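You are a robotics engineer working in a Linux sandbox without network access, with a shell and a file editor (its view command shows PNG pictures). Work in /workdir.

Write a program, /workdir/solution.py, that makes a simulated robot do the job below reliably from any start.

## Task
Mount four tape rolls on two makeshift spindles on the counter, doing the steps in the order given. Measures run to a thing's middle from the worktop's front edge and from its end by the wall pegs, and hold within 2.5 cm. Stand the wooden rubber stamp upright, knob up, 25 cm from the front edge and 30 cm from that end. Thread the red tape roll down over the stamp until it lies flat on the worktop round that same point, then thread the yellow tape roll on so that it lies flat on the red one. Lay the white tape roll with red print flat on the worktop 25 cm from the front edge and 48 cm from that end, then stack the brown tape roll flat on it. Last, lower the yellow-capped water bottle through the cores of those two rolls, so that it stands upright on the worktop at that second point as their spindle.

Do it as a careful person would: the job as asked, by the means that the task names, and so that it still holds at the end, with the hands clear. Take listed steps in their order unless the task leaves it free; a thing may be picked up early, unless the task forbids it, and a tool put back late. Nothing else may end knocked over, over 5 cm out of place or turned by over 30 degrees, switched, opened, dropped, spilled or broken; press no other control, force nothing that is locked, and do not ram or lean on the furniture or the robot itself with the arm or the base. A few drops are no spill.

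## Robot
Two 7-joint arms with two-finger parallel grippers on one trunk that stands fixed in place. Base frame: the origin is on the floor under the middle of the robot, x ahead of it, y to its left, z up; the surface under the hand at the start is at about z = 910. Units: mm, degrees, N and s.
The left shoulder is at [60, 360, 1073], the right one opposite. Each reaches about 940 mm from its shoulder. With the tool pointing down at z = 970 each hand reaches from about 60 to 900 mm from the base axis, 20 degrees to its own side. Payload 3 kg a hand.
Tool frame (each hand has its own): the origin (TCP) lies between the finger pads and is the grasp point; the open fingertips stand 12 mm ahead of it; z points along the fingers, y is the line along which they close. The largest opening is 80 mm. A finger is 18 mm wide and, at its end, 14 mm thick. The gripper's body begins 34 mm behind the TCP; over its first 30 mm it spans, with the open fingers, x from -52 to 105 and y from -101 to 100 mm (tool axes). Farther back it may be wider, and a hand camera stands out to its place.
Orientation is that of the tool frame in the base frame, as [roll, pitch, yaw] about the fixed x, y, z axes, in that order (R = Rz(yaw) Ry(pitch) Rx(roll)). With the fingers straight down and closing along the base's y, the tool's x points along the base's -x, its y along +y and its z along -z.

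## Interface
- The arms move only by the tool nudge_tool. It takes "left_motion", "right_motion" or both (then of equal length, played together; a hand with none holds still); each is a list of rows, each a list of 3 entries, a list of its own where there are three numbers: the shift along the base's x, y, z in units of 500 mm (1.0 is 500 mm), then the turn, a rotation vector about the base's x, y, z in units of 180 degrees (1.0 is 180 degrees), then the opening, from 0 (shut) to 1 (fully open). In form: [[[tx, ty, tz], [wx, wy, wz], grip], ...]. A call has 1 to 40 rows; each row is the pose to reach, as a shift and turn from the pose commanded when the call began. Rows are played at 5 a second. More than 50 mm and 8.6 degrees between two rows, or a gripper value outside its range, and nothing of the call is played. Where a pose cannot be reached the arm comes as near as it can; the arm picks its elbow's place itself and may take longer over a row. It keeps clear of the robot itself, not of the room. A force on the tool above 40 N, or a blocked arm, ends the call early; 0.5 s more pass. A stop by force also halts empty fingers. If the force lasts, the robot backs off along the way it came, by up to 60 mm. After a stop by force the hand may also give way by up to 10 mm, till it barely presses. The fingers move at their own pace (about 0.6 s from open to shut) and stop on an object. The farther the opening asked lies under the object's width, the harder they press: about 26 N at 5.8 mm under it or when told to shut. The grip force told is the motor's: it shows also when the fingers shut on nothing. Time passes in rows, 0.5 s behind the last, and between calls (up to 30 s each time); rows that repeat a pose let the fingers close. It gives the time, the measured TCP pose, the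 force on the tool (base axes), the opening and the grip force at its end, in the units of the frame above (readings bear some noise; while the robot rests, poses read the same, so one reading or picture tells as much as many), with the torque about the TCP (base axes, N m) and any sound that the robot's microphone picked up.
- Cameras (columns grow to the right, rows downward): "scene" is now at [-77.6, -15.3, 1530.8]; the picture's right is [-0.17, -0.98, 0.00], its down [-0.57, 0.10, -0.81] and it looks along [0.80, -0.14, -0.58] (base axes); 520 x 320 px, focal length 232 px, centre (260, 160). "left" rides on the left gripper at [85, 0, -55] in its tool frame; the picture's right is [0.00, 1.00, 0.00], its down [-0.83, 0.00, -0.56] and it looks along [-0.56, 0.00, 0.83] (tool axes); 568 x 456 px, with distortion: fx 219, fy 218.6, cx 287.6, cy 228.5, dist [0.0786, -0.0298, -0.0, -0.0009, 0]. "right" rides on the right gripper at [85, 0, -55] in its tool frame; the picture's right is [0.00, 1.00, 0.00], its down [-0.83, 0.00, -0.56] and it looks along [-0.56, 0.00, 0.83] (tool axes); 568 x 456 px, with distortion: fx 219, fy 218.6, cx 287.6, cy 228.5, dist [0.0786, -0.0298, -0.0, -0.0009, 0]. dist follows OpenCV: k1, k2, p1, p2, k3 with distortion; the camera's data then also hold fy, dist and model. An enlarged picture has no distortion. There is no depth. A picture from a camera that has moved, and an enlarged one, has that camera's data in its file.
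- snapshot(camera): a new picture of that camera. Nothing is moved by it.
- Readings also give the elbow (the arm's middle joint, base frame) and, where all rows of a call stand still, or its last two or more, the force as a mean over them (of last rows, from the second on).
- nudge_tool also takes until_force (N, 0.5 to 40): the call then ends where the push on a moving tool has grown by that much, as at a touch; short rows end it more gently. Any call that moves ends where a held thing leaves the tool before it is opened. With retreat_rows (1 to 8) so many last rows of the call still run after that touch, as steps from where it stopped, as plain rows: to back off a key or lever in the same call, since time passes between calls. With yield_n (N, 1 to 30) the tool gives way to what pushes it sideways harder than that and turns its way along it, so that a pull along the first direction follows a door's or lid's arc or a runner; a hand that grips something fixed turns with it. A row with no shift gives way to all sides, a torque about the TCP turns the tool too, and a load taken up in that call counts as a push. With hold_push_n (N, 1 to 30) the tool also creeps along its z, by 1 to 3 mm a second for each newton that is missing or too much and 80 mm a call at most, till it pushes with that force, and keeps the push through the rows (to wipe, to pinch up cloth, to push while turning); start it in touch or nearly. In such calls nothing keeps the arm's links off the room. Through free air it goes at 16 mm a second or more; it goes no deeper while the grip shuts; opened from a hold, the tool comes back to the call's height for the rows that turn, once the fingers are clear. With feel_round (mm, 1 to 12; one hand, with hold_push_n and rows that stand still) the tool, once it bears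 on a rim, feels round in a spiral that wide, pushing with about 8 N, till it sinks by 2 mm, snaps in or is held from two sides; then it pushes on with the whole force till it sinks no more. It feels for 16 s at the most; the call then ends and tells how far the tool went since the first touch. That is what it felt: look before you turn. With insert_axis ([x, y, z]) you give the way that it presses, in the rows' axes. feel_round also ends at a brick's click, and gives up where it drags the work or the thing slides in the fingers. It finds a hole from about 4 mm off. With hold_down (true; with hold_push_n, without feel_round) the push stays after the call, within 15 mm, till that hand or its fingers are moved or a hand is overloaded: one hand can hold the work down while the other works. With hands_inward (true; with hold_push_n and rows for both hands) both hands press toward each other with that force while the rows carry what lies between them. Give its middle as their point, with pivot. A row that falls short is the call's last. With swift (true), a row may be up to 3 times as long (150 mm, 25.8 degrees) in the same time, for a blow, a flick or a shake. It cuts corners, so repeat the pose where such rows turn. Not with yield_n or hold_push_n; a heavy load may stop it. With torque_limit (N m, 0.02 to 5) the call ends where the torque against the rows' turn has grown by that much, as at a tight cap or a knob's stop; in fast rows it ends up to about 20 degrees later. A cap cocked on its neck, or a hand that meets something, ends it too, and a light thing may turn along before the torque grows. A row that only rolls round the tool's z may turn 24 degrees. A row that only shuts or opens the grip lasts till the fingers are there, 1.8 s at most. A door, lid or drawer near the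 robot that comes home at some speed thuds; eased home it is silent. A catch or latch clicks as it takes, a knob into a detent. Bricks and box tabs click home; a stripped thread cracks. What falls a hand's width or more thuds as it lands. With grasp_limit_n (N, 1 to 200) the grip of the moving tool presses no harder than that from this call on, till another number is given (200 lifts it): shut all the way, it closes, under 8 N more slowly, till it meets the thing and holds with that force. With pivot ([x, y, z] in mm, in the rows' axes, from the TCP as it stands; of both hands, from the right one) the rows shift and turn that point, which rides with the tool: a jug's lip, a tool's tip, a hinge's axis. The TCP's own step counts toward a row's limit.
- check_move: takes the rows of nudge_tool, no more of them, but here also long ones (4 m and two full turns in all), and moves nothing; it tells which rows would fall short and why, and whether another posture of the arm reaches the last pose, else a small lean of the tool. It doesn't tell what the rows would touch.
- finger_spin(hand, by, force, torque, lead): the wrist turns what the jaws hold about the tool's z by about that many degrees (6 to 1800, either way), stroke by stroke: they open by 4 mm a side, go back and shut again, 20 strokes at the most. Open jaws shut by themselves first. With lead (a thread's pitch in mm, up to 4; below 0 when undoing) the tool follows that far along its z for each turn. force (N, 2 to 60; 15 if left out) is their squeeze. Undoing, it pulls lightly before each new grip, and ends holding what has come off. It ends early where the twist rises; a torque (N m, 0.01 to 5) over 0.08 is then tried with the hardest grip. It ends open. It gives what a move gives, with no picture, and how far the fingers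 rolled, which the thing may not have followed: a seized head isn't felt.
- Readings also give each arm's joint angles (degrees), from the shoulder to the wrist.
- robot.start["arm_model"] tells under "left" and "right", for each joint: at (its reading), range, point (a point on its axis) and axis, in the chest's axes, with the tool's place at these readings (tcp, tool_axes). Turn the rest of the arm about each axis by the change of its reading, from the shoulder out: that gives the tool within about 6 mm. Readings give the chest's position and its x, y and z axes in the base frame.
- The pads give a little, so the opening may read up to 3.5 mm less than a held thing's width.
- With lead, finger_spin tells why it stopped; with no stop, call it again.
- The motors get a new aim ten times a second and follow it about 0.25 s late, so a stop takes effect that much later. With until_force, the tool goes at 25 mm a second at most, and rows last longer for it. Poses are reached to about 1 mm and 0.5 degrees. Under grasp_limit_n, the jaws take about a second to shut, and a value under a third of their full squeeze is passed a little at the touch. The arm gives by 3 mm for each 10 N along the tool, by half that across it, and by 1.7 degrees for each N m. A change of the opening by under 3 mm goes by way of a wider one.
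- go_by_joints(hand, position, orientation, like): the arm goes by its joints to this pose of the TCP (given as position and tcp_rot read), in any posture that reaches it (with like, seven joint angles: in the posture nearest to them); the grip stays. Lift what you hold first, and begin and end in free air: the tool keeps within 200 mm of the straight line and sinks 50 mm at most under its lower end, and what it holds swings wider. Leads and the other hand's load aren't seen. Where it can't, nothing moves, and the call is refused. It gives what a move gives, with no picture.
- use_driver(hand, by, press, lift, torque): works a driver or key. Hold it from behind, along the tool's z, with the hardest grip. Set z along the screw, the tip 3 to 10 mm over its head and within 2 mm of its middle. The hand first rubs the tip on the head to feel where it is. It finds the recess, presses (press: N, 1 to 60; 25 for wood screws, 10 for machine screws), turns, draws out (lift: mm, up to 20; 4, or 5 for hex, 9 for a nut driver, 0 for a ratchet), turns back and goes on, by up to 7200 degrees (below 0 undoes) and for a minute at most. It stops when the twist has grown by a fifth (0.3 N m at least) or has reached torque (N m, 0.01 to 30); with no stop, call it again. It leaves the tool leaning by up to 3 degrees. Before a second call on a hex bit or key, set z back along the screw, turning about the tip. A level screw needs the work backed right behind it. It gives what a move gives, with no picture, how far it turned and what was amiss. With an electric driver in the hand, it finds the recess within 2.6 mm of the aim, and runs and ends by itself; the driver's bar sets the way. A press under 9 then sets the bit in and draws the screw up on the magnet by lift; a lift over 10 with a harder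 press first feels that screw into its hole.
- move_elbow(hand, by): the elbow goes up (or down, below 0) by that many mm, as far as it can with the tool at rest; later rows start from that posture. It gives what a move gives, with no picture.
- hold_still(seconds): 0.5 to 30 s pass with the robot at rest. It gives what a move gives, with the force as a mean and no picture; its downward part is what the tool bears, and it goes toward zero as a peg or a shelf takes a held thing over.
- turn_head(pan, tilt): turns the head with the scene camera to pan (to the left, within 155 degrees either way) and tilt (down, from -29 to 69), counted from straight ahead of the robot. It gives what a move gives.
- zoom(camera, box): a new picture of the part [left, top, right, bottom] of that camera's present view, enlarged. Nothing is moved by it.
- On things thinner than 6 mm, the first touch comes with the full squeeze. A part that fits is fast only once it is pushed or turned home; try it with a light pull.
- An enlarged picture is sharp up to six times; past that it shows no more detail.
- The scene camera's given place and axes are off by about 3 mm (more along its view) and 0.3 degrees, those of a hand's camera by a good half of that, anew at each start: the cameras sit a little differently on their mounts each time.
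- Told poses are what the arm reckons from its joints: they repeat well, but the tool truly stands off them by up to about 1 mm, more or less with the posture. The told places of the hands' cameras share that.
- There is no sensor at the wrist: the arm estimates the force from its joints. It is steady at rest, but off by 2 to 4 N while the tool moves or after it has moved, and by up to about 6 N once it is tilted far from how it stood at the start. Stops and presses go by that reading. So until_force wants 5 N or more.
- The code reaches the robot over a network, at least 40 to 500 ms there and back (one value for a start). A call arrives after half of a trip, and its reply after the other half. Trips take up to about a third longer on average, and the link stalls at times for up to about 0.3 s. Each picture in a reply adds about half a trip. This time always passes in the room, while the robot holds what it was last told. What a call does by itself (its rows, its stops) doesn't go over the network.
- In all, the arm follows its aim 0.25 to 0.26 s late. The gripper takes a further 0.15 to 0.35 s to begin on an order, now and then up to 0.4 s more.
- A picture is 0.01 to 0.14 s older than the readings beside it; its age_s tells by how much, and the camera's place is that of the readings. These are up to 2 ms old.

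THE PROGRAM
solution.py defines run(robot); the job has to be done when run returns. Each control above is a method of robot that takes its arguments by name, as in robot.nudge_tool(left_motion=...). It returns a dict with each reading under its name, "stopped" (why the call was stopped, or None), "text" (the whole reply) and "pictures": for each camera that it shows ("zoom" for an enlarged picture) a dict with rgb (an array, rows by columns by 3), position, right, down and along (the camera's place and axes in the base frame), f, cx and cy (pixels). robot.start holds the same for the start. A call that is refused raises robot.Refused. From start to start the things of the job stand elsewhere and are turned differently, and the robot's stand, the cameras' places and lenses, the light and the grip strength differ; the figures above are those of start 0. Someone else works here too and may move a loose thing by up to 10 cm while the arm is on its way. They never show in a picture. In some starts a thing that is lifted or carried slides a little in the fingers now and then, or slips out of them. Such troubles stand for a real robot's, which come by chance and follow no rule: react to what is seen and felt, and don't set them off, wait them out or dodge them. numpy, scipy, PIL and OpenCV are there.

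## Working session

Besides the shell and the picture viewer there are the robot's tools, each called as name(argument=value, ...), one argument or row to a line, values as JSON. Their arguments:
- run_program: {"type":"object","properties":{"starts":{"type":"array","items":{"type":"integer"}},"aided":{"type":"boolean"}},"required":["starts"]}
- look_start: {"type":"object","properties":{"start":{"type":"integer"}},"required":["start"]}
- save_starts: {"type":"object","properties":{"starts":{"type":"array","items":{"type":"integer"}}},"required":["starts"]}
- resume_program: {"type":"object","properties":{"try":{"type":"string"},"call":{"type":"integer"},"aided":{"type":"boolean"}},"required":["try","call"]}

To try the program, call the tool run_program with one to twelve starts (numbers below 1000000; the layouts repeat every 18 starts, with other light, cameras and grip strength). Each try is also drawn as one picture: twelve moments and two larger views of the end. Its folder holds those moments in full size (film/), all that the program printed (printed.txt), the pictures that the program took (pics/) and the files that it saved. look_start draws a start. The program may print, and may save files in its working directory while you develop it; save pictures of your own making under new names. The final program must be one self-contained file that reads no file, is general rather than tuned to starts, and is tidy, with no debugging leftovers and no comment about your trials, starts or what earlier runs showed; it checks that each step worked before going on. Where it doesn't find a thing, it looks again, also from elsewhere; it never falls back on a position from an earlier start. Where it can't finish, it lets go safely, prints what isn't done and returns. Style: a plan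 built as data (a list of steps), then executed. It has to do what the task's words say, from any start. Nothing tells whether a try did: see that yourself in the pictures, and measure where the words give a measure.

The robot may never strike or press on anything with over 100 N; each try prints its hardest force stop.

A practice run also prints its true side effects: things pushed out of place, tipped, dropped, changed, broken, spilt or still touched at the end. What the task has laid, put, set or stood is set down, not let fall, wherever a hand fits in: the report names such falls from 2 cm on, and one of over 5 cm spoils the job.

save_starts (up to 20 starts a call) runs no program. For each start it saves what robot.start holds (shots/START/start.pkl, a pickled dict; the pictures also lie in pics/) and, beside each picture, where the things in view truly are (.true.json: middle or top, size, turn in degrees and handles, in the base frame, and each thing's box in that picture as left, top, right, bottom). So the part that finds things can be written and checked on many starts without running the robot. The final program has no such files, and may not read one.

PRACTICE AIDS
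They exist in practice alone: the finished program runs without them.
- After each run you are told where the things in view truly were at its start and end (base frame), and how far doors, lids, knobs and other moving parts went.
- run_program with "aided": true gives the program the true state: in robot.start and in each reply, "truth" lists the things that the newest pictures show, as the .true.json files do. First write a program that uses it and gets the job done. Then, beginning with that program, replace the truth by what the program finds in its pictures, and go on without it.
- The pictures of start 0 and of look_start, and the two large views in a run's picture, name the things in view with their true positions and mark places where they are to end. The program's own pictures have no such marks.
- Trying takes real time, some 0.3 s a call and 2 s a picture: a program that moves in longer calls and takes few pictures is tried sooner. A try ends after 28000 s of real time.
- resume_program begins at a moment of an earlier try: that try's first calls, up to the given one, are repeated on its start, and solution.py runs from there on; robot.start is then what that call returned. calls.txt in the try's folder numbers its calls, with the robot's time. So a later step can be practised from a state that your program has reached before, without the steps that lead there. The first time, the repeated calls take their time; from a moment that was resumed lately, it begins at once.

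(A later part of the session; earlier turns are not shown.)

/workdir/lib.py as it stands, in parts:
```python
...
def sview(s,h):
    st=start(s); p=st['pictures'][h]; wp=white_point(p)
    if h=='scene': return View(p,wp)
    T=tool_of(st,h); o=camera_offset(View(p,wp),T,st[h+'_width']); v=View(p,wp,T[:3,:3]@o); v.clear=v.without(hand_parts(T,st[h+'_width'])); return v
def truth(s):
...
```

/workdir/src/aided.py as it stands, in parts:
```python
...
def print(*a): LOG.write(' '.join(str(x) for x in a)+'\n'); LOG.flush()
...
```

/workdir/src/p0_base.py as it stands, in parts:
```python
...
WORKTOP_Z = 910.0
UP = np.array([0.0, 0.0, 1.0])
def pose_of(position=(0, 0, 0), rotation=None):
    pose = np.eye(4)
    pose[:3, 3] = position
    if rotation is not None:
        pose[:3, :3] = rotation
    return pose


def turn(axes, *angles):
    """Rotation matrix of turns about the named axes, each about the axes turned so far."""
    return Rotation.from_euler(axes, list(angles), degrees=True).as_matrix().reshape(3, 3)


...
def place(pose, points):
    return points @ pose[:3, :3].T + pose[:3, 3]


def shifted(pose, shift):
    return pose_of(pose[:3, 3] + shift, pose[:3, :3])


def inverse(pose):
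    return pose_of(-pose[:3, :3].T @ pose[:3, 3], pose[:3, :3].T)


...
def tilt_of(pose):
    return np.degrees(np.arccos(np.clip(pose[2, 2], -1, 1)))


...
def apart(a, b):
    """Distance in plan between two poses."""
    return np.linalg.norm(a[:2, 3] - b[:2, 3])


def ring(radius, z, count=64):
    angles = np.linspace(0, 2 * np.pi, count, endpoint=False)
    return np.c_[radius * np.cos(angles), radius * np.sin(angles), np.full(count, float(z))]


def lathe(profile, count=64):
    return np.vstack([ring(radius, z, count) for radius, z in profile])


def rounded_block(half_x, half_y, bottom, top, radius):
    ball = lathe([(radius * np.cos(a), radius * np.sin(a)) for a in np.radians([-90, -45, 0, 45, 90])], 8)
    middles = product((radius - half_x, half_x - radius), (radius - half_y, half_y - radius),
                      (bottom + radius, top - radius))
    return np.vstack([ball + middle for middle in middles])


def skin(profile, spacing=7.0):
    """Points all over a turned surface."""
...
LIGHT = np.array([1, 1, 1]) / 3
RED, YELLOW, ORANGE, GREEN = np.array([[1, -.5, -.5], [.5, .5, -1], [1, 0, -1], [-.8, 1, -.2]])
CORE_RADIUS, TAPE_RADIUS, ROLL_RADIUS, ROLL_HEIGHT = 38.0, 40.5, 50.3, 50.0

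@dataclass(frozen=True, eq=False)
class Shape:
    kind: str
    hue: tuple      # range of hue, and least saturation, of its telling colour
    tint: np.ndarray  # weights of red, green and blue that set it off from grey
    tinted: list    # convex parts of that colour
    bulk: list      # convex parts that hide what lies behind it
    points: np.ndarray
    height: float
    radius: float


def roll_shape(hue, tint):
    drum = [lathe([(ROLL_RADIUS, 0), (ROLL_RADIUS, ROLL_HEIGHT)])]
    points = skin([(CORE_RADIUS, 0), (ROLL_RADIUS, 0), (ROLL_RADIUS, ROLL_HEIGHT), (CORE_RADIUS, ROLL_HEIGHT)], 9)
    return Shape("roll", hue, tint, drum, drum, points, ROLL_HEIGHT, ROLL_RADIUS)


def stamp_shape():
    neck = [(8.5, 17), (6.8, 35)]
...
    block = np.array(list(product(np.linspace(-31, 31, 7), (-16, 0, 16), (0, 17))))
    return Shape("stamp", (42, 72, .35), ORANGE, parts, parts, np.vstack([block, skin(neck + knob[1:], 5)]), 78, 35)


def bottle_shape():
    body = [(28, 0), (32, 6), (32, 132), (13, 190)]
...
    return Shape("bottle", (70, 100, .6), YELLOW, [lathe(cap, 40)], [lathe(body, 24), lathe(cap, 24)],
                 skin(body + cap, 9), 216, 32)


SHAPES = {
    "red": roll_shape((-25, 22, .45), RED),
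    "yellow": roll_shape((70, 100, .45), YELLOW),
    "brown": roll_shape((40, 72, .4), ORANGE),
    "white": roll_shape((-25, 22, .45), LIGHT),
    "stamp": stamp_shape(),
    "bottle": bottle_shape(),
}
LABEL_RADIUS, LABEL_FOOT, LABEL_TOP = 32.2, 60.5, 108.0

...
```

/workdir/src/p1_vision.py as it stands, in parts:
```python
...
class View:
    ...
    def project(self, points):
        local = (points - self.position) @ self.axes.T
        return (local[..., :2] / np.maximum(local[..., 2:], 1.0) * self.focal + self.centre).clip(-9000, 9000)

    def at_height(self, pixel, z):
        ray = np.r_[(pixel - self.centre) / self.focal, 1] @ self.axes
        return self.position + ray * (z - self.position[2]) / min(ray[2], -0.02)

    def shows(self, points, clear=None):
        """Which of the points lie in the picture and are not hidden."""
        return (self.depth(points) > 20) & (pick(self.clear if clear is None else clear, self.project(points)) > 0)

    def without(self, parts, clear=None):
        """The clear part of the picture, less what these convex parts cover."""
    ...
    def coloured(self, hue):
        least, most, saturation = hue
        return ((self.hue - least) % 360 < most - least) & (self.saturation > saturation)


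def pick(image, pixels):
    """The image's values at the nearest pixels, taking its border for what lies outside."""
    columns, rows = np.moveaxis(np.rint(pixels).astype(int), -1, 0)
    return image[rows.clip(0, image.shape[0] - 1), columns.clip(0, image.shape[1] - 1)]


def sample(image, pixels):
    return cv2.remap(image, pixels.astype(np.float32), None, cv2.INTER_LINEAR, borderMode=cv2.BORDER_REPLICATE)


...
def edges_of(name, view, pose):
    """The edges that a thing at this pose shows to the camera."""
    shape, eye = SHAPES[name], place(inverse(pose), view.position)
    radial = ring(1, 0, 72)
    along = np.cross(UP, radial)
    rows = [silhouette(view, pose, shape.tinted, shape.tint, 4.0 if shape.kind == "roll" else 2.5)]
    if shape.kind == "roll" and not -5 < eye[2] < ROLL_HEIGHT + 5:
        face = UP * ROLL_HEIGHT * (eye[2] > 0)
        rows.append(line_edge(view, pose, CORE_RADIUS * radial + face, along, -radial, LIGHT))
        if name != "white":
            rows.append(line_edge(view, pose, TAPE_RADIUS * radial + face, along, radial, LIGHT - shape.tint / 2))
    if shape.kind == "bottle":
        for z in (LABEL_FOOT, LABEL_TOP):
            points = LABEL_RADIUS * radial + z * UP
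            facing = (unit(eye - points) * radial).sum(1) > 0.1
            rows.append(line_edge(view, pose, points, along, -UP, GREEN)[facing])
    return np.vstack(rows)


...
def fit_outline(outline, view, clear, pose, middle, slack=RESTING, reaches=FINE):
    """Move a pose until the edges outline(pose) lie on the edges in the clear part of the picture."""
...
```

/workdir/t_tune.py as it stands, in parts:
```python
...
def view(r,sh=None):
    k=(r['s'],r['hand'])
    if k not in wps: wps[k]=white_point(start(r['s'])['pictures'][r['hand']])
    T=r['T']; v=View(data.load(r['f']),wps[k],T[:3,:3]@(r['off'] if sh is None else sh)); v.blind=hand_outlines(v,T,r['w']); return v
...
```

```bash
cd /workdir && python3 - <<'E'
s=open('src/p0_base.py').read()
a=s.index('@dataclass(frozen=True, eq=False)'); b=s.index('LABEL_RADIUS, LABEL_FOOT')
s=s[:a]+'''@dataclass(frozen=True, eq=False)
class Shape:
    kind: str
    hue: tuple        # range of hue, and least saturation, of its telling colour
    tint: np.ndarray  # weights of red, green and blue that set it off from grey
    tinted: list      # convex parts of that colour
    bulk: list        # convex parts that hide what lies behind it
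    points: np.ndarray
    height: float
    radius: float
    fallen: tuple     # poses in which it can lie on the worktop, knocked over


def lying(height, tip=90, twist=0):
    return pose_of(UP * height, turn("YZ", tip, twist))


def roll_shape(hue, tint):
    drum = [lathe([(ROLL_RADIUS, 0), (ROLL_RADIUS, ROLL_HEIGHT)])]
    points = skin([(CORE_RADIUS, 0), (ROLL_RADIUS, 0), (ROLL_RADIUS, ROLL_HEIGHT), (CORE_RADIUS, ROLL_HEIGHT)], 9)
    return Shape("roll", hue, tint, drum, drum, points, ROLL_HEIGHT, ROLL_RADIUS, (lying(ROLL_RADIUS),))


def stamp_shape():
    neck = [(8.5, 17), (6.9, 35)]
    knob = [(6.9, 35), (15.2, 57), (15.6, 61), (15.1, 66), (12.4, 71.3), (7, 75.2), (0, 77.5)]
    parts = [rounded_block(30.4, 15.4, 4, 17, 2.5), lathe(neck, 24), lathe(knob, 40)]
    block = np.array(list(product(np.linspace(-30, 30, 7), (-15, 0, 15), (0, 17))))
    return Shape("stamp", (42, 67, .3), ORANGE, parts, parts, np.vstack([block, skin(neck + knob[1:], 5)]), 78, 35,
                 (lying(16, 90, 90), lying(35, 108)))


def bottle_shape():
    body = [(28, 0), (32, 6), (32, 132), (13, 190)]
    cap = [(15.6, 198.5), (15.6, 214.8), (14.5, 216.3)]
    return Shape("bottle", (70, 100, .6), YELLOW, [lathe(cap, 40)], [lathe(body, 24), lathe(cap, 24)],
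                 skin(body + cap, 9), 216, 32, (lying(32),))


SHAPES = {
    "red": roll_shape((-20, 22, .3), RED),
    "yellow": roll_shape((68, 100, .35), YELLOW),
    "brown": roll_shape((35, 67, .22), ORANGE),
    "white": roll_shape((-20, 22, .3), LIGHT),
    "stamp": stamp_shape(),
    "bottle": bottle_shape(),
}
'''+s[b:]
open('src/p0_base.py','w').write(s)
E
cat > src/p2_find.py <<'E'
# ------------------------------------------------------------------------------ finding things

REGION = ((350, 1200), (-750, 600))  # all that the arms can reach, in x and y


def plan_grid(cell, z):
    x, y = np.meshgrid(*(np.arange(*span, cell, dtype=float) for span in REGION), indexing="ij")
    return np.stack([x, y, np.full_like(x, z)], -1)


def middle_of(name, pose):
    return place(pose, UP * SHAPES[name].height / 2)


def clear_of_others(name, view, pose, others):
    """The part of the picture in which no other thing stands before this one."""
    def distance(thing, at):
        return np.linalg.norm(place(at, UP * min(SHAPES[thing].height, 100) / 2) - view.position)

    return view.without([place(at, part) for other, at in others.items() for part in SHAPES[other].bulk
                         if other != name and distance(other, at) < distance(name, pose)])


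def painted(name, view, pose):
    """Where a thing at this pose would show its colour."""
    mask = np.zeros_like(view.clear)
    parts = [(part, 1) for part in SHAPES[name].tinted]
    if SHAPES[name].kind == "roll":
        parts.append((ring(TAPE_RADIUS, ROLL_HEIGHT * (place(inverse(pose), view.position)[2] > 25), 24), 0))
    for part, value in parts:
        cv2.fillConvexPoly(mask, cv2.convexHull(view.project(place(pose, part)).round().astype(np.int32)), value)
    return mask


def has_colour(name, view, pose, clear):
    mask = (painted(name, view, pose) & clear) > 0
    colour = view.saturation < 0.25 if name == "white" else view.coloured(SHAPES[name].hue)
    return mask.sum() > 20 and colour[mask].mean() > 0.4


def fit_thing(name, view, pose, others, slack=RESTING, reaches=FINE):
    """The thing near this pose. The fit has no support if the colour there is not the thing's."""
    clear = clear_of_others(name, view, pose, others)
    fit = fit_outline(lambda at: edges_of(name, view, at), view, clear, pose, UP * SHAPES[name].height / 2,
                      slack, reaches)
    if not has_colour(name, view, fit.pose, clear):
        fit.support = 0.0
    return fit


def convincing(fit):
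    return fit.support > 0.62 and fit.seen > 0.25


def merit(fit):
    return fit.support * min(fit.seen, 0.7) ** 0.3


def flat_roll_guesses(view):
    """Poses at which the picture shows a core's rim, lighter than the hole within it."""
    cell = 3
    points = plan_grid(cell, WORKTOP_Z + ROLL_HEIGHT)
    grey = np.log(sample(view.rgb.mean(2), view.project(points)) + 0.1)
    slopes = np.array([ndimage.gaussian_filter(grey, 0.8, order=order) for order in ((1, 0), (0, 1))])
    slopes *= view.shows(points) / (np.linalg.norm(slopes, axis=0) + 0.04)
    spokes = np.mgrid[-16:17, -16:17] * float(cell)
    radius = np.linalg.norm(spokes, axis=0) + 1e-6
    band = np.exp(-((radius - CORE_RADIUS + 1) / 2.5) ** 2)
    votes = sum(cv2.filter2D(slope, -1, spoke / radius * band / band.sum()) for slope, spoke in zip(slopes, spokes))
    peaks = (votes == ndimage.maximum_filter(votes, 15)) & (votes > 0.12)
    return [pose_of(point - UP * ROLL_HEIGHT) for point in points[peaks][np.argsort(-votes[peaks])[:8]]]


def blob_guesses(name, view, postures, others):
    """Poses, in the given postures, that best cover the patches of the thing's colour."""
    shape = SHAPES[name]
    unexplained = view.without([place(at, part) for other, at in others.items() for part in SHAPES[other].tinted
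                                if other != name and abs(SHAPES[other].hue[0] - shape.hue[0]) < 15])
    colour = view.coloured(shape.hue) & (unexplained > 0)
    count, labels, stats, middles = cv2.connectedComponentsWithStats(
        cv2.morphologyEx(colour.astype(np.uint8), cv2.MORPH_CLOSE, np.ones((3, 3))))
    anchor = np.mean([(part.min(0) + part.max(0)) / 2 for part in shape.tinted], axis=0)
    guesses = []
    for label in [label for label in np.argsort(-stats[:, 4]) if label and stats[label, 4] > 15][:8]:
        for posture in postures:
            point = view.at_height(middles[label], WORKTOP_Z + place(posture, anchor)[2])
            if not all(low < value < high for value, (low, high) in zip(point, REGION)):
                continue
            yaws = range(0, 360, 15) if tilt_of(posture) else range(0, 180 if shape.kind == "stamp" else 1, 30)
            for yaw in yaws:
                rotation = turn("Z", yaw) @ posture[:3, :3]
                pose = pose_of(point - rotation @ anchor, rotation)
                mask = (painted(name, view, pose) & view.clear) > 0
                overlap = (mask & colour).sum() / (mask | (labels == label)).sum()
                guesses.append((overlap + label_share(name, view, pose), pose))
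    return [pose for overlap, pose in sorted(guesses, key=lambda guess: -guess[0])[:8] if overlap > 0.05]


def label_share(name, view, pose):
    """How much of a bottle's white label shows where it should."""
    if SHAPES[name].kind != "bottle":
        return 0.0
    pixels = view.project(place(pose, lathe([(12, 70), (12, 85), (12, 100)], 8)))
    return np.mean(pick(view.rgb, pixels).min(1) > 1.1)


def search(name, view, others, fallen=False):
    """The best fit of a thing anywhere in a picture, standing as it should or fallen over."""
    shape = SHAPES[name]
    if fallen:
        guesses = blob_guesses(name, view, shape.fallen, others)
    elif shape.kind == "roll":
        guesses = [pose for pose in flat_roll_guesses(view) if has_colour(name, view, pose, view.clear)]
        guesses += [shifted(at, UP * ROLL_HEIGHT) for other, at in others.items()
                    if other != name and SHAPES[other].kind == "roll"]
    else:
        guesses = blob_guesses(name, view, [np.eye(4)], others)
    fits = [fit_thing(name, view, pose, others, reaches=COARSE) for pose in guesses]
    return max(fits, key=merit, default=Fit(np.eye(4)))


# ------------------------------------------------------------------- the worktop and its clutter


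def first_edge(view, inside, out, span):
    """Distance from a point on the worktop, along `out`, to the first long straight edge, and its sharpness."""
    steps, sideways = np.arange(0, 700, 2.0), np.arange(*span, 6.0)
    points = inside + steps[:, None, None] * out + sideways[:, None] * np.cross(UP, out)
    logs = np.log(ndimage.uniform_filter(sample(view.rgb, view.project(points)), (1, 5, 1)) + 0.1)
    change = np.linalg.norm(ndimage.gaussian_filter1d(logs, 1.2, axis=0, order=1), axis=2)
    seen = ndimage.minimum_filter(view.shows(points), (9, 5))
    strength = np.array([np.median(row[ok]) if ok.sum() > 25 else 0 for row, ok in zip(change, seen)])
    peaks = np.flatnonzero((strength == ndimage.maximum_filter1d(strength, 7)) & (strength > 0.055))
    return (steps[peaks[0]], strength[peaks[0]]) if len(peaks) else (None, 0.0)


def find_corner(view, inside):
    """Frame at the worktop's front corner by the wall pegs (on the robot's left); its x points to the back."""
    found = []
    for yaw in np.arange(-12, 12.1, 1.0):
        axes = turn("Z", yaw)
        end, sharp_end = first_edge(view, inside, axes[:, 1], (-250, 150))
        if end is not None:
            front, sharp_front = first_edge(view, inside, -axes[:, 0], (10 - end, 500 - end))
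            if front is not None:
                found.append((sharp_end * sharp_front, pose_of(inside + axes @ [-front, end, 0], axes)))
    return max(found, key=lambda each: each[0], default=(0, None))[1]


class Clutter:
    """Room that may be taken up by things outside the job: dark or coloured from wherever it is seen."""

    def __init__(self, corner):
        heights = np.arange(5, 170, 15)
        cells = np.stack([plan_grid(12, WORKTOP_Z + z) for z in heights], 2)
        x, y, _ = np.moveaxis(place(inverse(corner), cells[:, :, 0]), -1, 0)
        self.cells = cells[(x > 12) & (y < -12)]
        self.marked = np.zeros(self.cells.shape[:2], bool)
        self.free = np.zeros_like(self.marked)

    def carve(self, view, things):
        clear = view.without([place(at, part) for name, at in things.items() for part in SHAPES[name].bulk])
        plain = (view.saturation < 0.2) & (cv2.GaussianBlur(view.rgb.mean(2), (0, 0), 2) > 0.55)
        seen, plain = view.shows(self.cells, clear), pick(plain, view.project(self.cells))
        self.marked |= seen & ~plain
        self.free |= seen & plain

    def points(self):
        return self.cells[np.cumprod(self.marked & ~self.free, axis=1) > 0]


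E
cat > t_find.py <<'E'
from lib import *
t0=time.time(); R={n:[] for n in SHAPES}; bad=[]
for s in range(38):
    T=truth(s)
    for h in('left','right'):
        v=sview(s,h); known={}
        for n in SHAPES:
            f=search(n,v,known)
            vis=fit_thing(n,v,T[n],{k:T[k] for k in SHAPES})
            e=apart(f.pose,T[n])+abs(f.pose[2,3]-910)
            if convincing(f): known[n]=f.pose
            if convincing(f) and e<8: R[n].append((e,f.support,f.seen))
            elif convincing(f): print('FALSE',s,h,n,f.pose[:3,3],T[n][:3,3],'%.2f %.2f'%(f.support,f.seen))
            elif vis.seen>.5: print('miss',s,h,n,'e %.0f sup %.2f | true sup %.2f seen %.2f grain %.1f'%(e,f.support,vis.support,vis.seen,vis.grain))
            elif f.support>.5: print('near false',s,h,n,'e %.0f sup %.2f seen %.2f'%(e,f.support,f.seen))
        if h=='left':
            c=find_corner(v,np.r_[(T['red'][:2,3]+T['yellow'][:2,3])/2-[0,100],910])
            e=None if c is None else np.r_[c[:2,3]-T['corner'],np.degrees(c[1,0])]
            if e is None or abs(e).max()>3: print('corner',s,e,v.position,T['corner'])
for n,a in R.items(): print(n,len(a),*np.percentile(a,[0,5,50,95,100],axis=0).T)
print(time.time()-t0)
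E
python3 t_find.py
```

```text
miss 0 left red e 1559 sup 0.00 | true sup 0.93 seen 1.00 grain 1.3
miss 0 left brown e 582 sup 0.00 | true sup 0.70 seen 0.64 grain 1.6
corner 0 [  -9.44 -151.24    1.  ] [ 457.21  178.75 1211.49] [480. 350.]
miss 0 right yellow e 1719 sup 0.00 | true sup 0.72 seen 0.67 grain 1.8
miss 0 right brown e 1729 sup 0.00 | true sup 0.86 seen 1.00 grain 2.1
miss 0 right bottle e 2 sup 0.60 | true sup 0.59 seen 0.78 grain 1.8
miss 1 left red e 1624 sup 0.00 | true sup 1.00 seen 1.00 grain 1.4
miss 1 left bottle e 1877 sup 0.00 | true sup 0.00 seen 0.55 grain 1.4
miss 1 right red e 1624 sup 0.00 | true sup 0.83 seen 1.00 grain 1.6
miss 1 right yellow e 1768 sup 0.00 | true sup 0.81 seen 0.93 grain 1.9
miss 1 right brown e 1842 sup 0.00 | true sup 0.71 seen 0.80 grain 2.1
miss 1 right bottle e 374 sup 0.19 | true sup 0.00 seen 0.55 grain 2.0
miss 2 left bottle e 1778 sup 0.00 | true sup 0.00 seen 0.60 grain 1.3
corner 2 None [ 554.94  183.31 1221.22] [480. 350.]
miss 2 right brown e 525 sup 0.00 | true sup 0.92 seen 1.00 grain 2.1
corner 3 None [ 575.11  140.3  1232.14] [480. 300.]
miss 3 right brown e 566 sup 0.00 | true sup 0.91 seen 0.92 grain 2.0
miss 3 right bottle e 1812 sup 0.00 | true sup 0.00 seen 0.55 grain 1.9
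miss 4 left brown e 667 sup 0.00 | true sup 0.79 seen 1.00 grain 2.1
miss 4 left bottle e 6 sup 0.51 | true sup 0.52 seen 0.75 grain 2.0
corner 4 [-4.45  7.15 -1.  ] [ 412.86  149.82 1308.65] [480. 350.]
miss 4 right red e 1587 sup 0.00 | true sup 0.76 seen 0.70 grain 1.8
miss 4 right brown e 614 sup 0.00 | true sup 0.80 seen 1.00 grain 2.4
miss 4 right bottle e 8 sup 0.57 | true sup 0.56 seen 0.86 grain 2.1
miss 5 left bottle e 5 sup 0.49 | true sup 0.53 seen 0.82 grain 1.5
miss 5 right brown e 1768 sup 0.00 | true sup 0.98 seen 1.00 grain 2.0
miss 6 left red e 1537 sup 0.00 | true sup 1.00 seen 1.00 grain 1.6
miss 6 left brown e 590 sup 0.00 | true sup 0.78 seen 0.81 grain 1.8
corner 6 [  -5.5 -272.     0. ] [ 419.95  193.97 1244.8 ] [480. 400.]
miss 6 right red e 1537 sup 0.00 | true sup 0.94 seen 1.00 grain 1.6
miss 6 right brown e 574 sup 0.00 | true sup 0.82 seen 1.00 grain 2.2
miss 6 right bottle e 5 sup 0.43 | true sup 0.45 seen 0.84 grain 2.0
miss 7 left red e 1535 sup 0.00 | true sup 1.00 seen 1.00 grain 1.5
miss 7 left brown e 550 sup 0.00 | true sup 0.88 seen 0.83 grain 1.7
corner 7 [-3.58  1.52 -1.  ] [ 458.93  133.47 1264.09] [480. 350.]
miss 7 right red e 1535 sup 0.00 | true sup 0.97 seen 0.60 grain 1.5
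miss 7 right brown e 535 sup 0.00 | true sup 0.94 seen 1.00 grain 2.0
miss 7 right bottle e 459 sup 0.00 | true sup 0.00 seen 0.55 grain 2.0
miss 8 left red e 1564 sup 0.00 | true sup 0.88 seen 1.00 grain 1.7
miss 8 left brown e 564 sup 0.00 | true sup 0.74 seen 1.00 grain 1.8
corner 8 [-8. -1.  0.] [ 446.16  120.73 1267.67] [530. 300.]
miss 8 right red e 1564 sup 0.00 | true sup 0.93 seen 0.68 grain 1.6
miss 8 right brown e 546 sup 0.00 | true sup 0.90 seen 1.00 grain 2.2
miss 8 right bottle e 486 sup 0.00 | true sup 0.00 seen 0.55 grain 2.1
miss 9 left brown e 593 sup 0.00 | true sup 0.88 seen 0.89 grain 1.6
miss 9 left bottle e 3 sup 0.52 | true sup 0.52 seen 1.00 grain 1.5
miss 9 right yellow e 1685 sup 0.00 | true sup 0.85 seen 0.60 grain 1.8
miss 9 right brown e 1712 sup 0.00 | true sup 0.92 seen 1.00 grain 2.1
miss 10 left red e 1609 sup 0.00 | true sup 0.93 seen 1.00 grain 1.8
miss 10 left brown e 606 sup 0.00 | true sup 0.83 seen 1.00 grain 1.9
corner 10 [ -12.08 -164.72    1.  ] [ 439.66  141.69 1277.56] [480. 350.]
miss 10 right brown e 1774 sup 0.00 | true sup 0.90 seen 1.00 grain 1.9
miss 10 right bottle e 313 sup 0.20 | true sup 0.00 seen 0.55 grain 1.9
miss 11 left red e 1543 sup 0.00 | true sup 0.99 seen 1.00 grain 1.5
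miss 11 left brown e 573 sup 0.00 | true sup 0.83 seen 0.90 grain 1.6
corner 11 [  -3.5 -221.5    0. ] [ 403.66  160.22 1209.11] [480. 350.]
miss 11 right brown e 1765 sup 0.00 | true sup 0.91 seen 1.00 grain 1.7
miss 12 left brown e 557 sup 0.00 | true sup 0.85 seen 0.88 grain 1.6
miss 12 left stamp e 4 sup 0.44 | true sup 0.72 seen 1.00 grain 1.6
corner 12 [-6.62  1.56 -1.  ] [ 455.48   99.83 1259.41] [480. 350.]
miss 12 right brown e 1713 sup 0.00 | true sup 0.93 seen 1.00 grain 1.6
miss 13 left brown e 628 sup 0.00 | true sup 0.84 seen 1.00 grain 1.7
corner 13 [ -21.66 -146.5     2.  ] [ 441.83  193.3  1223.84] [530. 400.]
miss 13 right brown e 603 sup 0.00 | true sup 0.92 seen 1.00 grain 2.0
miss 14 left brown e 576 sup 0.00 | true sup 0.93 seen 1.00 grain 1.8
corner 14 [-0.43  4.3  -1.  ] [ 470.78  127.86 1326.1 ] [480. 350.]
miss 14 right brown e 569 sup 0.00 | true sup 0.93 seen 1.00 grain 2.0
miss 14 right bottle e 2 sup 0.52 | true sup 0.55 seen 0.77 grain 1.9
miss 15 left red e 1623 sup 0.00 | true sup 0.98 seen 1.00 grain 1.3
corner 15 [-6.18 -6.11  1.  ] [ 521.52  335.86 1207.1 ] [480. 400.]
miss 15 right red e 1623 sup 0.00 | true sup 0.79 seen 0.92 grain 1.6
miss 15 right brown e 561 sup 0.00 | true sup 0.79 seen 1.00 grain 2.1
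miss 15 right bottle e 4 sup 0.51 | true sup 0.50 seen 1.00 grain 1.8
miss 16 left red e 1587 sup 0.00 | true sup 0.90 seen 1.00 grain 1.9
miss 16 left brown e 652 sup 0.00 | true sup 0.78 seen 1.00 grain 1.9
corner 16 [-12.5  -1.5   0. ] [ 379.94  248.13 1307.58] [480. 400.]
miss 16 right brown e 407 sup 0.18 | true sup 0.85 seen 1.00 grain 1.8
miss 17 left brown e 566 sup 0.00 | true sup 0.78 seen 1.00 grain 1.7
miss 17 left bottle e 6 sup 0.51 | true sup 0.51 seen 0.59 grain 1.9
miss 17 right red e 1535 sup 0.00 | true sup 0.70 seen 0.56 grain 1.7
miss 17 right yellow e 1702 sup 0.00 | true sup 0.70 seen 1.00 grain 1.9
miss 17 right brown e 1693 sup 0.00 | true sup 0.84 seen 1.00 grain 2.2
miss 17 right bottle e 365 sup 0.19 | true sup 0.00 seen 0.55 grain 2.2
miss 18 left bottle e 1755 sup 0.00 | true sup 0.00 seen 0.55 grain 1.5
corner 18 None [ 559.24  248.4  1276.93] [480. 350.]
miss 19 left red e 1624 sup 0.00 | true sup 0.97 seen 1.00 grain 1.8
miss 19 left brown e 591 sup 0.00 | true sup 0.80 seen 1.00 grain 1.9
corner 19 [   0.63 -223.     -2.  ] [ 453.75   96.13 1258.04] [530. 300.]
miss 19 right red e 1624 sup 0.00 | true sup 0.89 seen 0.67 grain 1.5
miss 19 right brown e 575 sup 0.00 | true sup 0.85 seen 1.00 grain 1.9
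miss 19 right bottle e 1877 sup 0.00 | true sup 0.00 seen 0.55 grain 1.9
miss 20 left red e 1530 sup 0.00 | true sup 0.98 seen 1.00 grain 1.5
miss 20 left brown e 540 sup 0.00 | true sup 0.88 seen 0.73 grain 1.7
miss 20 left white e 400 sup 0.32 | true sup 0.72 seen 0.53 grain 1.5
corner 20 [ -16.92 -219.52    3.  ] [ 433.56  215.4  1239.25] [480. 350.]
miss 20 right brown e 523 sup 0.00 | true sup 0.86 seen 1.00 grain 2.1
miss 21 left red e 1595 sup 0.00 | true sup 0.91 seen 1.00 grain 1.9
miss 21 left brown e 566 sup 0.00 | true sup 0.76 seen 0.95 grain 2.0
corner 21 [  -8.83 -206.62    1.  ] [ 446.1   111.53 1295.91] [480. 300.]
miss 21 right red e 1595 sup 0.00 | true sup 0.92 seen 0.66 grain 1.5
miss 21 right brown e 554 sup 0.00 | true sup 0.89 seen 0.90 grain 2.0
miss 21 right bottle e 1812 sup 0.00 | true sup 0.00 seen 0.55 grain 1.8
miss 22 left brown e 658 sup 0.00 | true sup 0.73 seen 0.77 grain 1.8
miss 22 left bottle e 12 sup 0.56 | true sup 0.56 seen 0.78 grain 1.5
miss 22 right brown e 604 sup 0.00 | true sup 0.87 seen 0.75 grain 1.9
miss 22 right bottle e 1804 sup 0.00 | true sup 0.00 seen 0.55 grain 1.8
miss 23 left bottle e 2 sup 0.52 | true sup 0.53 seen 1.00 grain 1.6
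corner 23 [-5.  -1.5  0. ] [ 484.29  185.15 1303.47] [480. 300.]
miss 23 right yellow e 1718 sup 0.00 | true sup 0.77 seen 1.00 grain 1.9
miss 23 right brown e 1768 sup 0.00 | true sup 0.78 seen 1.00 grain 2.2
miss 24 left brown e 573 sup 0.00 | true sup 0.91 seen 0.55 grain 1.7
miss 24 left bottle e 4 sup 0.32 | true sup 0.32 seen 0.78 grain 1.5
miss 24 right brown e 576 sup 0.00 | true sup 0.93 seen 1.00 grain 2.1
miss 24 right bottle e 2 sup 0.59 | true sup 0.60 seen 1.00 grain 1.9
miss 25 left bottle e 1802 sup 0.00 | true sup 0.00 seen 0.57 grain 1.6
corner 25 [-6.5  0.   0. ] [ 480.83  226.62 1253.83] [480. 350.]
miss 25 right brown e 566 sup 0.00 | true sup 0.95 seen 1.00 grain 1.9
miss 25 right bottle e 473 sup 0.00 | true sup 0.00 seen 0.55 grain 1.9
miss 26 left red e 1564 sup 0.00 | true sup 0.92 seen 1.00 grain 1.8
miss 26 left brown e 563 sup 0.00 | true sup 0.79 seen 1.00 grain 1.9
corner 26 [-10.  -1.   0.] [ 445.34  141.27 1294.69] [530. 300.]
miss 26 right yellow e 1760 sup 0.00 | true sup 0.83 seen 1.00 grain 2.0
miss 26 right brown e 1785 sup 0.00 | true sup 0.90 seen 1.00 grain 2.2
miss 27 left brown e 592 sup 0.00 | true sup 0.73 seen 0.94 grain 1.6
miss 27 left bottle e 4 sup 0.53 | true sup 0.53 seen 1.00 grain 1.5
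corner 27 [-0.34  3.82 -1.  ] [ 481.13  176.95 1276.92] [480. 350.]
miss 27 right brown e 534 sup 0.00 | true sup 0.78 seen 0.98 grain 2.1
miss 27 right bottle e 0 sup 0.60 | true sup 0.59 seen 1.00 grain 1.8
miss 28 left red e 1609 sup 0.00 | true sup 0.85 seen 1.00 grain 1.6
miss 28 left brown e 600 sup 0.00 | true sup 0.74 seen 0.57 grain 1.8
miss 28 left bottle e 1830 sup 0.00 | true sup 0.00 seen 0.55 grain 1.7
corner 28 [-9.  0.  0.] [ 447.15  206.44 1242.01] [480. 350.]
miss 28 right yellow e 1757 sup 0.00 | true sup 0.79 seen 0.66 grain 1.7
miss 28 right brown e 1774 sup 0.00 | true sup 0.90 seen 1.00 grain 1.9
miss 28 right bottle e 329 sup 0.21 | true sup 0.00 seen 0.55 grain 1.9
corner 29 None [ 551.97  236.36 1296.1 ] [480. 350.]
miss 29 right yellow e 1699 sup 0.00 | true sup 0.77 seen 0.52 grain 1.7
miss 29 right brown e 1765 sup 0.00 | true sup 0.86 seen 1.00 grain 2.0
miss 29 right bottle e 328 sup 0.18 | true sup 0.00 seen 0.55 grain 1.9
miss 30 left bottle e 1784 sup 0.00 | true sup 0.00 seen 0.61 grain 1.8
corner 30 [-5.5 -1.5  0. ] [ 457.25  178.61 1273.91] [480. 350.]
miss 30 right yellow e 1656 sup 0.00 | true sup 0.83 seen 0.52 grain 1.7
miss 30 right brown e 1713 sup 0.00 | true sup 0.88 seen 1.00 grain 1.9
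miss 30 right bottle e 315 sup 0.19 | true sup 0.00 seen 0.55 grain 1.9
miss 31 left red e 1614 sup 0.00 | true sup 0.97 seen 1.00 grain 1.4
miss 31 left brown e 619 sup 0.00 | true sup 0.77 seen 0.57 grain 1.7
corner 31 [ -19.46 -152.42    2.  ] [ 485.93  229.68 1222.  ] [530. 400.]
miss 31 right red e 1614 sup 0.00 | true sup 0.94 seen 0.62 grain 1.7
miss 31 right yellow e 1798 sup 0.00 | true sup 0.86 seen 1.00 grain 2.0
miss 31 right brown e 1770 sup 0.00 | true sup 0.90 seen 1.00 grain 2.2
miss 32 right brown e 595 sup 0.00 | true sup 0.85 seen 1.00 grain 1.8
miss 32 right bottle e 3 sup 0.45 | true sup 0.44 seen 0.78 grain 1.8
miss 33 left red e 1623 sup 0.00 | true sup 0.93 seen 1.00 grain 1.4
miss 33 left bottle e 1761 sup 0.00 | true sup 0.00 seen 0.54 grain 1.3
corner 33 [-2.  -3.5  0. ] [ 503.51  228.76 1208.71] [480. 400.]
miss 33 right brown e 560 sup 0.00 | true sup 0.85 seen 1.00 grain 2.1
miss 33 right bottle e 434 sup 0.00 | true sup 0.00 seen 0.55 grain 2.0
miss 34 left red e 1587 sup 0.00 | true sup 0.99 seen 1.00 grain 1.4
corner 34 [-6.5 -1.5  0. ] [ 433.62  258.39 1228.92] [480. 400.]
miss 34 right brown e 1697 sup 0.00 | true sup 0.83 seen 1.00 grain 1.8
miss 34 right bottle e 356 sup 0.29 | true sup 0.00 seen 0.55 grain 1.8
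miss 35 left brown e 569 sup 0.00 | true sup 0.81 seen 1.00 grain 1.7
miss 35 left bottle e 1807 sup 0.00 | true sup 0.00 seen 0.59 grain 1.9
corner 35 [-6.5 -0.5  0. ] [ 451.59  131.31 1294.6 ] [480. 300.]
miss 35 right brown e 1693 sup 0.00 | true sup 0.92 seen 1.00 grain 1.9
miss 35 right bottle e 1 sup 0.53 | true sup 0.53 seen 0.80 grain 1.9
miss 36 left bottle e 2 sup 0.35 | true sup 0.37 seen 0.68 grain 1.5
corner 36 [-0.91  4.13 -1.  ] [ 537.34  243.55 1294.64] [480. 350.]
miss 36 right brown e 562 sup 0.00 | true sup 0.82 seen 1.00 grain 2.0
miss 36 right bottle e 1755 sup 0.00 | true sup 0.00 seen 0.55 grain 2.0
miss 37 left bottle e 1877 sup 0.00 | true sup 0.00 seen 0.56 grain 1.5
corner 37 [-6.5  0.5  0. ] [ 504.24  179.93 1208.78] [530. 300.]
miss 37 right brown e 1842 sup 0.00 | true sup 0.74 seen 1.00 grain 1.9
miss 37 right bottle e 336 sup 0.27 | true sup 0.00 seen 0.55 grain 1.8
red 21 [0.26 0.42 1.   1.55 2.33] [0.88 0.9  0.98 1.   1.  ] [1. 1. 1. 1. 1.]
yellow 57 [0.27 0.6  2.02 5.37 7.89] [0.72 0.78 0.87 0.98 1.  ] [0.66 0.86 1.   1.   1.  ]
brown 1 [0.98 0.98 0.98 0.98 0.98] [0.94 0.94 0.94 0.94 0.94] [1. 1. 1. 1. 1.]
white 54 [0.46 0.64 1.25 3.85 5.69] [0.64 0.69 0.97 1.   1.  ] [0.52 0.57 1.   1.   1.  ]
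stamp 73 [0.38 0.49 1.25 2.82 3.25] [0.74 0.77 0.93 1.   1.  ] [0.42 0.82 1.   1.   1.  ]
bottle 14 [0.64 0.64 1.53 3.81 5.67] [0.64 0.64 0.71 0.83 0.84] [0.58 0.66 0.85 1.   1.  ]
47.87737011909485
```

```bash
cd /workdir && python3 - <<'E'
s=open('src/p2_find.py').read()
s=s.replace('''def flat_roll_guesses(view):
    """Poses at which the picture shows a core's rim, lighter than the hole within it."""
    cell = 3
    points = plan_grid(cell, WORKTOP_Z + ROLL_HEIGHT)
    grey = np.log(sample(view.rgb.mean(2), view.project(points)) + 0.1)
    slopes = np.array([ndimage.gaussian_filter(grey, 0.8, order=order) for order in ((1, 0), (0, 1))])
''','''def flat_roll_guesses(name, view):
    """Poses at which the picture shows a round hole in a face of the roll's colour."""
    cell = 3
    points = plan_grid(cell, WORKTOP_Z + ROLL_HEIGHT)
    face = np.log(view.rgb.mean(2) + 0.1) if name == "white" else view.coloured(SHAPES[name].hue).astype(np.float32)
    face = sample(face, view.project(points))
    slopes = np.array([ndimage.gaussian_filter(face, 0.8, order=order) for order in ((1, 0), (0, 1))])
''').replace("band = np.exp(-((radius - CORE_RADIUS + 1) / 2.5) ** 2)","band = np.exp(-((radius - (CORE_RADIUS if name == \"white\" else TAPE_RADIUS)) / 2.5) ** 2)").replace("flat_roll_guesses(view) if","flat_roll_guesses(name, view) if")
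a=s.index('def first_edge'); b=s.index('class Clutter')
s=s[:a]+'''def first_edge(view, inside, out, sideways):
    """Distance from a point on the worktop, along `out`, to the first edge that runs through all the
    offsets `sideways`, and that edge's sharpness."""
    steps = np.arange(0, 700, 2.0)
    points = inside + steps[:, None, None] * out + sideways
    logs = np.log(ndimage.uniform_filter(sample(view.rgb, view.project(points)), (1, 5, 1)) + 0.1)
    change = np.linalg.norm(ndimage.gaussian_filter1d(logs, 1.2, axis=0, order=1), axis=2)
    seen = ndimage.minimum_filter(view.shows(points), (9, 5))
    strength = np.array([np.percentile(row[ok], 30) if ok.mean() > 0.6 else 0 for row, ok in zip(change, seen)])
    peaks = np.flatnonzero((strength == ndimage.maximum_filter1d(strength, 7)) & (strength > 0.04))
    return (steps[peaks[0]], strength[peaks[0]]) if len(peaks) else (None, 0.0)


def find_corner(view, inside):
    """Frame at the worktop's front corner by the wall pegs (on the robot's left); its x points to the back."""
    found = []
    for yaw in np.arange(-10, 10.1, 0.5):
        axes = turn("Z", yaw)
        back, left, _ = axes.T
        front, sharp_front = first_edge(view, inside, -back, np.arange(-400, 0, 6)[:, None] * left)
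        if front is not None:
            end, sharp_end = first_edge(view, inside, left, (np.arange(10, 400, 6) - front)[:, None] * back)
            if end is not None:
                found.append((sharp_end * sharp_front, pose_of(inside - front * back + end * left, axes)))
    return max(found, key=lambda each: each[0], default=(0, None))[1]


'''+s[b:]
open('src/p2_find.py','w').write(s)
s=open('src/p1_vision.py').read()
s=s.replace('''        for z in (LABEL_FOOT, LABEL_TOP):
''','''        for z, off_label in ((LABEL_FOOT, -UP), (LABEL_TOP, UP)):
''').replace("along, -UP, GREEN)[facing]","along, off_label, LIGHT)[facing]")
open('src/p1_vision.py','w').write(s)
s=open('src/p0_base.py').read()
s=s.replace("32.2, 60.5, 108.0","32.2, 62.5, 108.0").replace("RED, YELLOW, ORANGE, GREEN = np.array([[1, -.5, -.5], [.5, .5, -1], [1, 0, -1], [-.8, 1, -.2]])","RED, YELLOW, ORANGE = np.array([[1, -.5, -.5], [.5, .5, -1], [1, 0, -1]])")
open('src/p0_base.py','w').write(s)
E
sed -i "s/elif vis.seen>.5:/elif vis.seen>.6 and vis.support>0:/; s/c=find_corner(v,np.r_.*/c=find_corner(v,T['red'][:3,3])/; s/abs(e).max()>3/abs(e).max()>5/" t_find.py; python3 t_find.py > o.txt; grep -c miss o.txt; grep -v "miss.*bottle" o.txt | head -50; grep "miss.*bottle" o.txt | head -12
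```

```text
8
corner 0 [-12.79  -4.32   1.  ] [ 457.21  178.75 1211.49] [480. 350.]
near false 2 left white e 218 sup 1.00 seen 0.07
corner 2 None [ 554.94  183.31 1221.22] [480. 350.]
corner 3 None [ 575.11  140.3  1232.14] [480. 300.]
corner 4 [ 4.25  6.04 -1.5 ] [ 412.86  149.82 1308.65] [480. 350.]
near false 5 left white e 221 sup 0.74 seen 0.15
FALSE 5 left bottle [ 840.92 -215.04  909.95] [ 834. -209.  910.] 0.69 0.80
corner 5 [-7.89 -5.17  0.5 ] [ 461.79  157.81 1254.93] [480. 300.]
corner 6 None [ 419.95  193.97 1244.8 ] [480. 400.]
corner 7 [-8.55 -3.12  0.5 ] [ 458.93  133.47 1264.09] [480. 350.]
FALSE 8 left brown [ 810.19 -349.75  909.87] [ 804. -344.  910.] 0.75 1.00
corner 8 [-9. -1.  0.] [ 446.16  120.73 1267.67] [530. 300.]
corner 10 [-15.06  -6.4    1.  ] [ 439.66  141.69 1277.56] [480. 350.]
corner 11 [-7.46  1.2  -0.5 ] [ 403.66  160.22 1209.11] [480. 350.]
miss 12 left stamp e 350 sup 0.41 | true sup 0.72 seen 1.00 grain 1.6
corner 12 None [ 455.48   99.83 1259.41] [480. 350.]
corner 13 None [ 441.83  193.3  1223.84] [530. 400.]
corner 15 None [ 521.52  335.86 1207.1 ] [480. 400.]
corner 16 [-11.  -1.   0.] [ 379.94  248.13 1307.58] [480. 400.]
corner 18 None [ 559.24  248.4  1276.93] [480. 350.]
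FALSE 19 left brown [ 858.75 -388.36  909.96] [ 851. -380.  910.] 0.80 1.00
corner 19 [-8.  0.  0.] [ 453.75   96.13 1258.04] [530. 300.]
corner 20 [-6.  0.  0.] [ 433.56  215.4  1239.25] [480. 350.]
FALSE 21 left bottle [ 866.85 -275.07  909.89] [ 861. -268.  910.] 0.86 0.83
FALSE 22 left brown [ 834.78 -368.32  909.98] [ 827. -359.  910.] 0.72 0.77
FALSE 22 left bottle [ 872.75 -241.79  909.91] [ 863. -233.  910.] 0.74 0.78
corner 22 [-6.01 -5.42  0.5 ] [ 487.07  141.28 1254.55] [480. 350.]
near false 23 left white e 217 sup 0.71 seen 0.18
corner 23 [-5.9  -3.16  0.5 ] [ 484.29  185.15 1303.47] [480. 300.]
near false 24 left white e 300 sup 0.52 seen 0.60
corner 25 [-8.55 -3.12  0.5 ] [ 480.83  226.62 1253.83] [480. 350.]
corner 26 [-9. -1.  0.] [ 445.34  141.27 1294.69] [530. 300.]
near false 28 left white e 219 sup 0.61 seen 0.20
corner 28 [-10.04  -4.66   0.5 ] [ 447.15  206.44 1242.01] [480. 350.]
near false 29 left white e 216 sup 1.00 seen 0.09
corner 29 None [ 551.97  236.36 1296.1 ] [480. 350.]
near false 30 left white e 211 sup 0.60 seen 0.14
miss 30 left stamp e 3 sup 0.46 | true sup 0.74 seen 1.00 grain 1.5
near false 31 left white e 232 sup 0.58 seen 0.20
corner 31 [-6.    1.04 -0.5 ] [ 485.93  229.68 1222.  ] [530. 400.]
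near false 32 left white e 207 sup 0.89 seen 0.10
corner 32 [-12.91  -3.47   1.  ] [ 471.89  192.87 1268.03] [480. 350.]
near false 34 left white e 228 sup 1.00 seen 0.07
corner 34 [-7. -1.  0.] [ 433.62  258.39 1228.92] [480. 400.]
corner 35 [-12.87  -4.22   1.  ] [ 451.59  131.31 1294.6 ] [480. 300.]
near false 36 left white e 258 sup 0.80 seen 0.14
corner 37 [-5.55 -3.56  0.5 ] [ 504.24  179.93 1208.78] [530. 300.]
FALSE 37 right yellow [847.46 168.64 909.96] [843. 161. 910.] 0.85 0.45
red 55 [0.26 0.42 1.15 4.2  5.25] [0.7  0.78 0.97 1.   1.  ] [0.29 0.38 1.   1.   1.  ]
yellow 71 [0.27 0.63 2.25 5.45 7.89] [0.7  0.76 0.85 0.98 1.  ] [0.32 0.48 1.   1.   1.  ]
miss 4 right bottle e 5 sup 0.62 | true sup 0.64 seen 0.87 grain 2.1
miss 15 right bottle e 4 sup 0.57 | true sup 0.57 seen 1.00 grain 1.8
miss 20 right bottle e 5 sup 0.60 | true sup 0.60 seen 0.89 grain 1.7
miss 23 left bottle e 2 sup 0.56 | true sup 0.56 seen 1.00 grain 1.6
miss 24 left bottle e 4 sup 0.59 | true sup 0.61 seen 0.76 grain 1.5
miss 36 left bottle e 6 sup 0.62 | true sup 0.63 seen 0.67 grain 1.5
```

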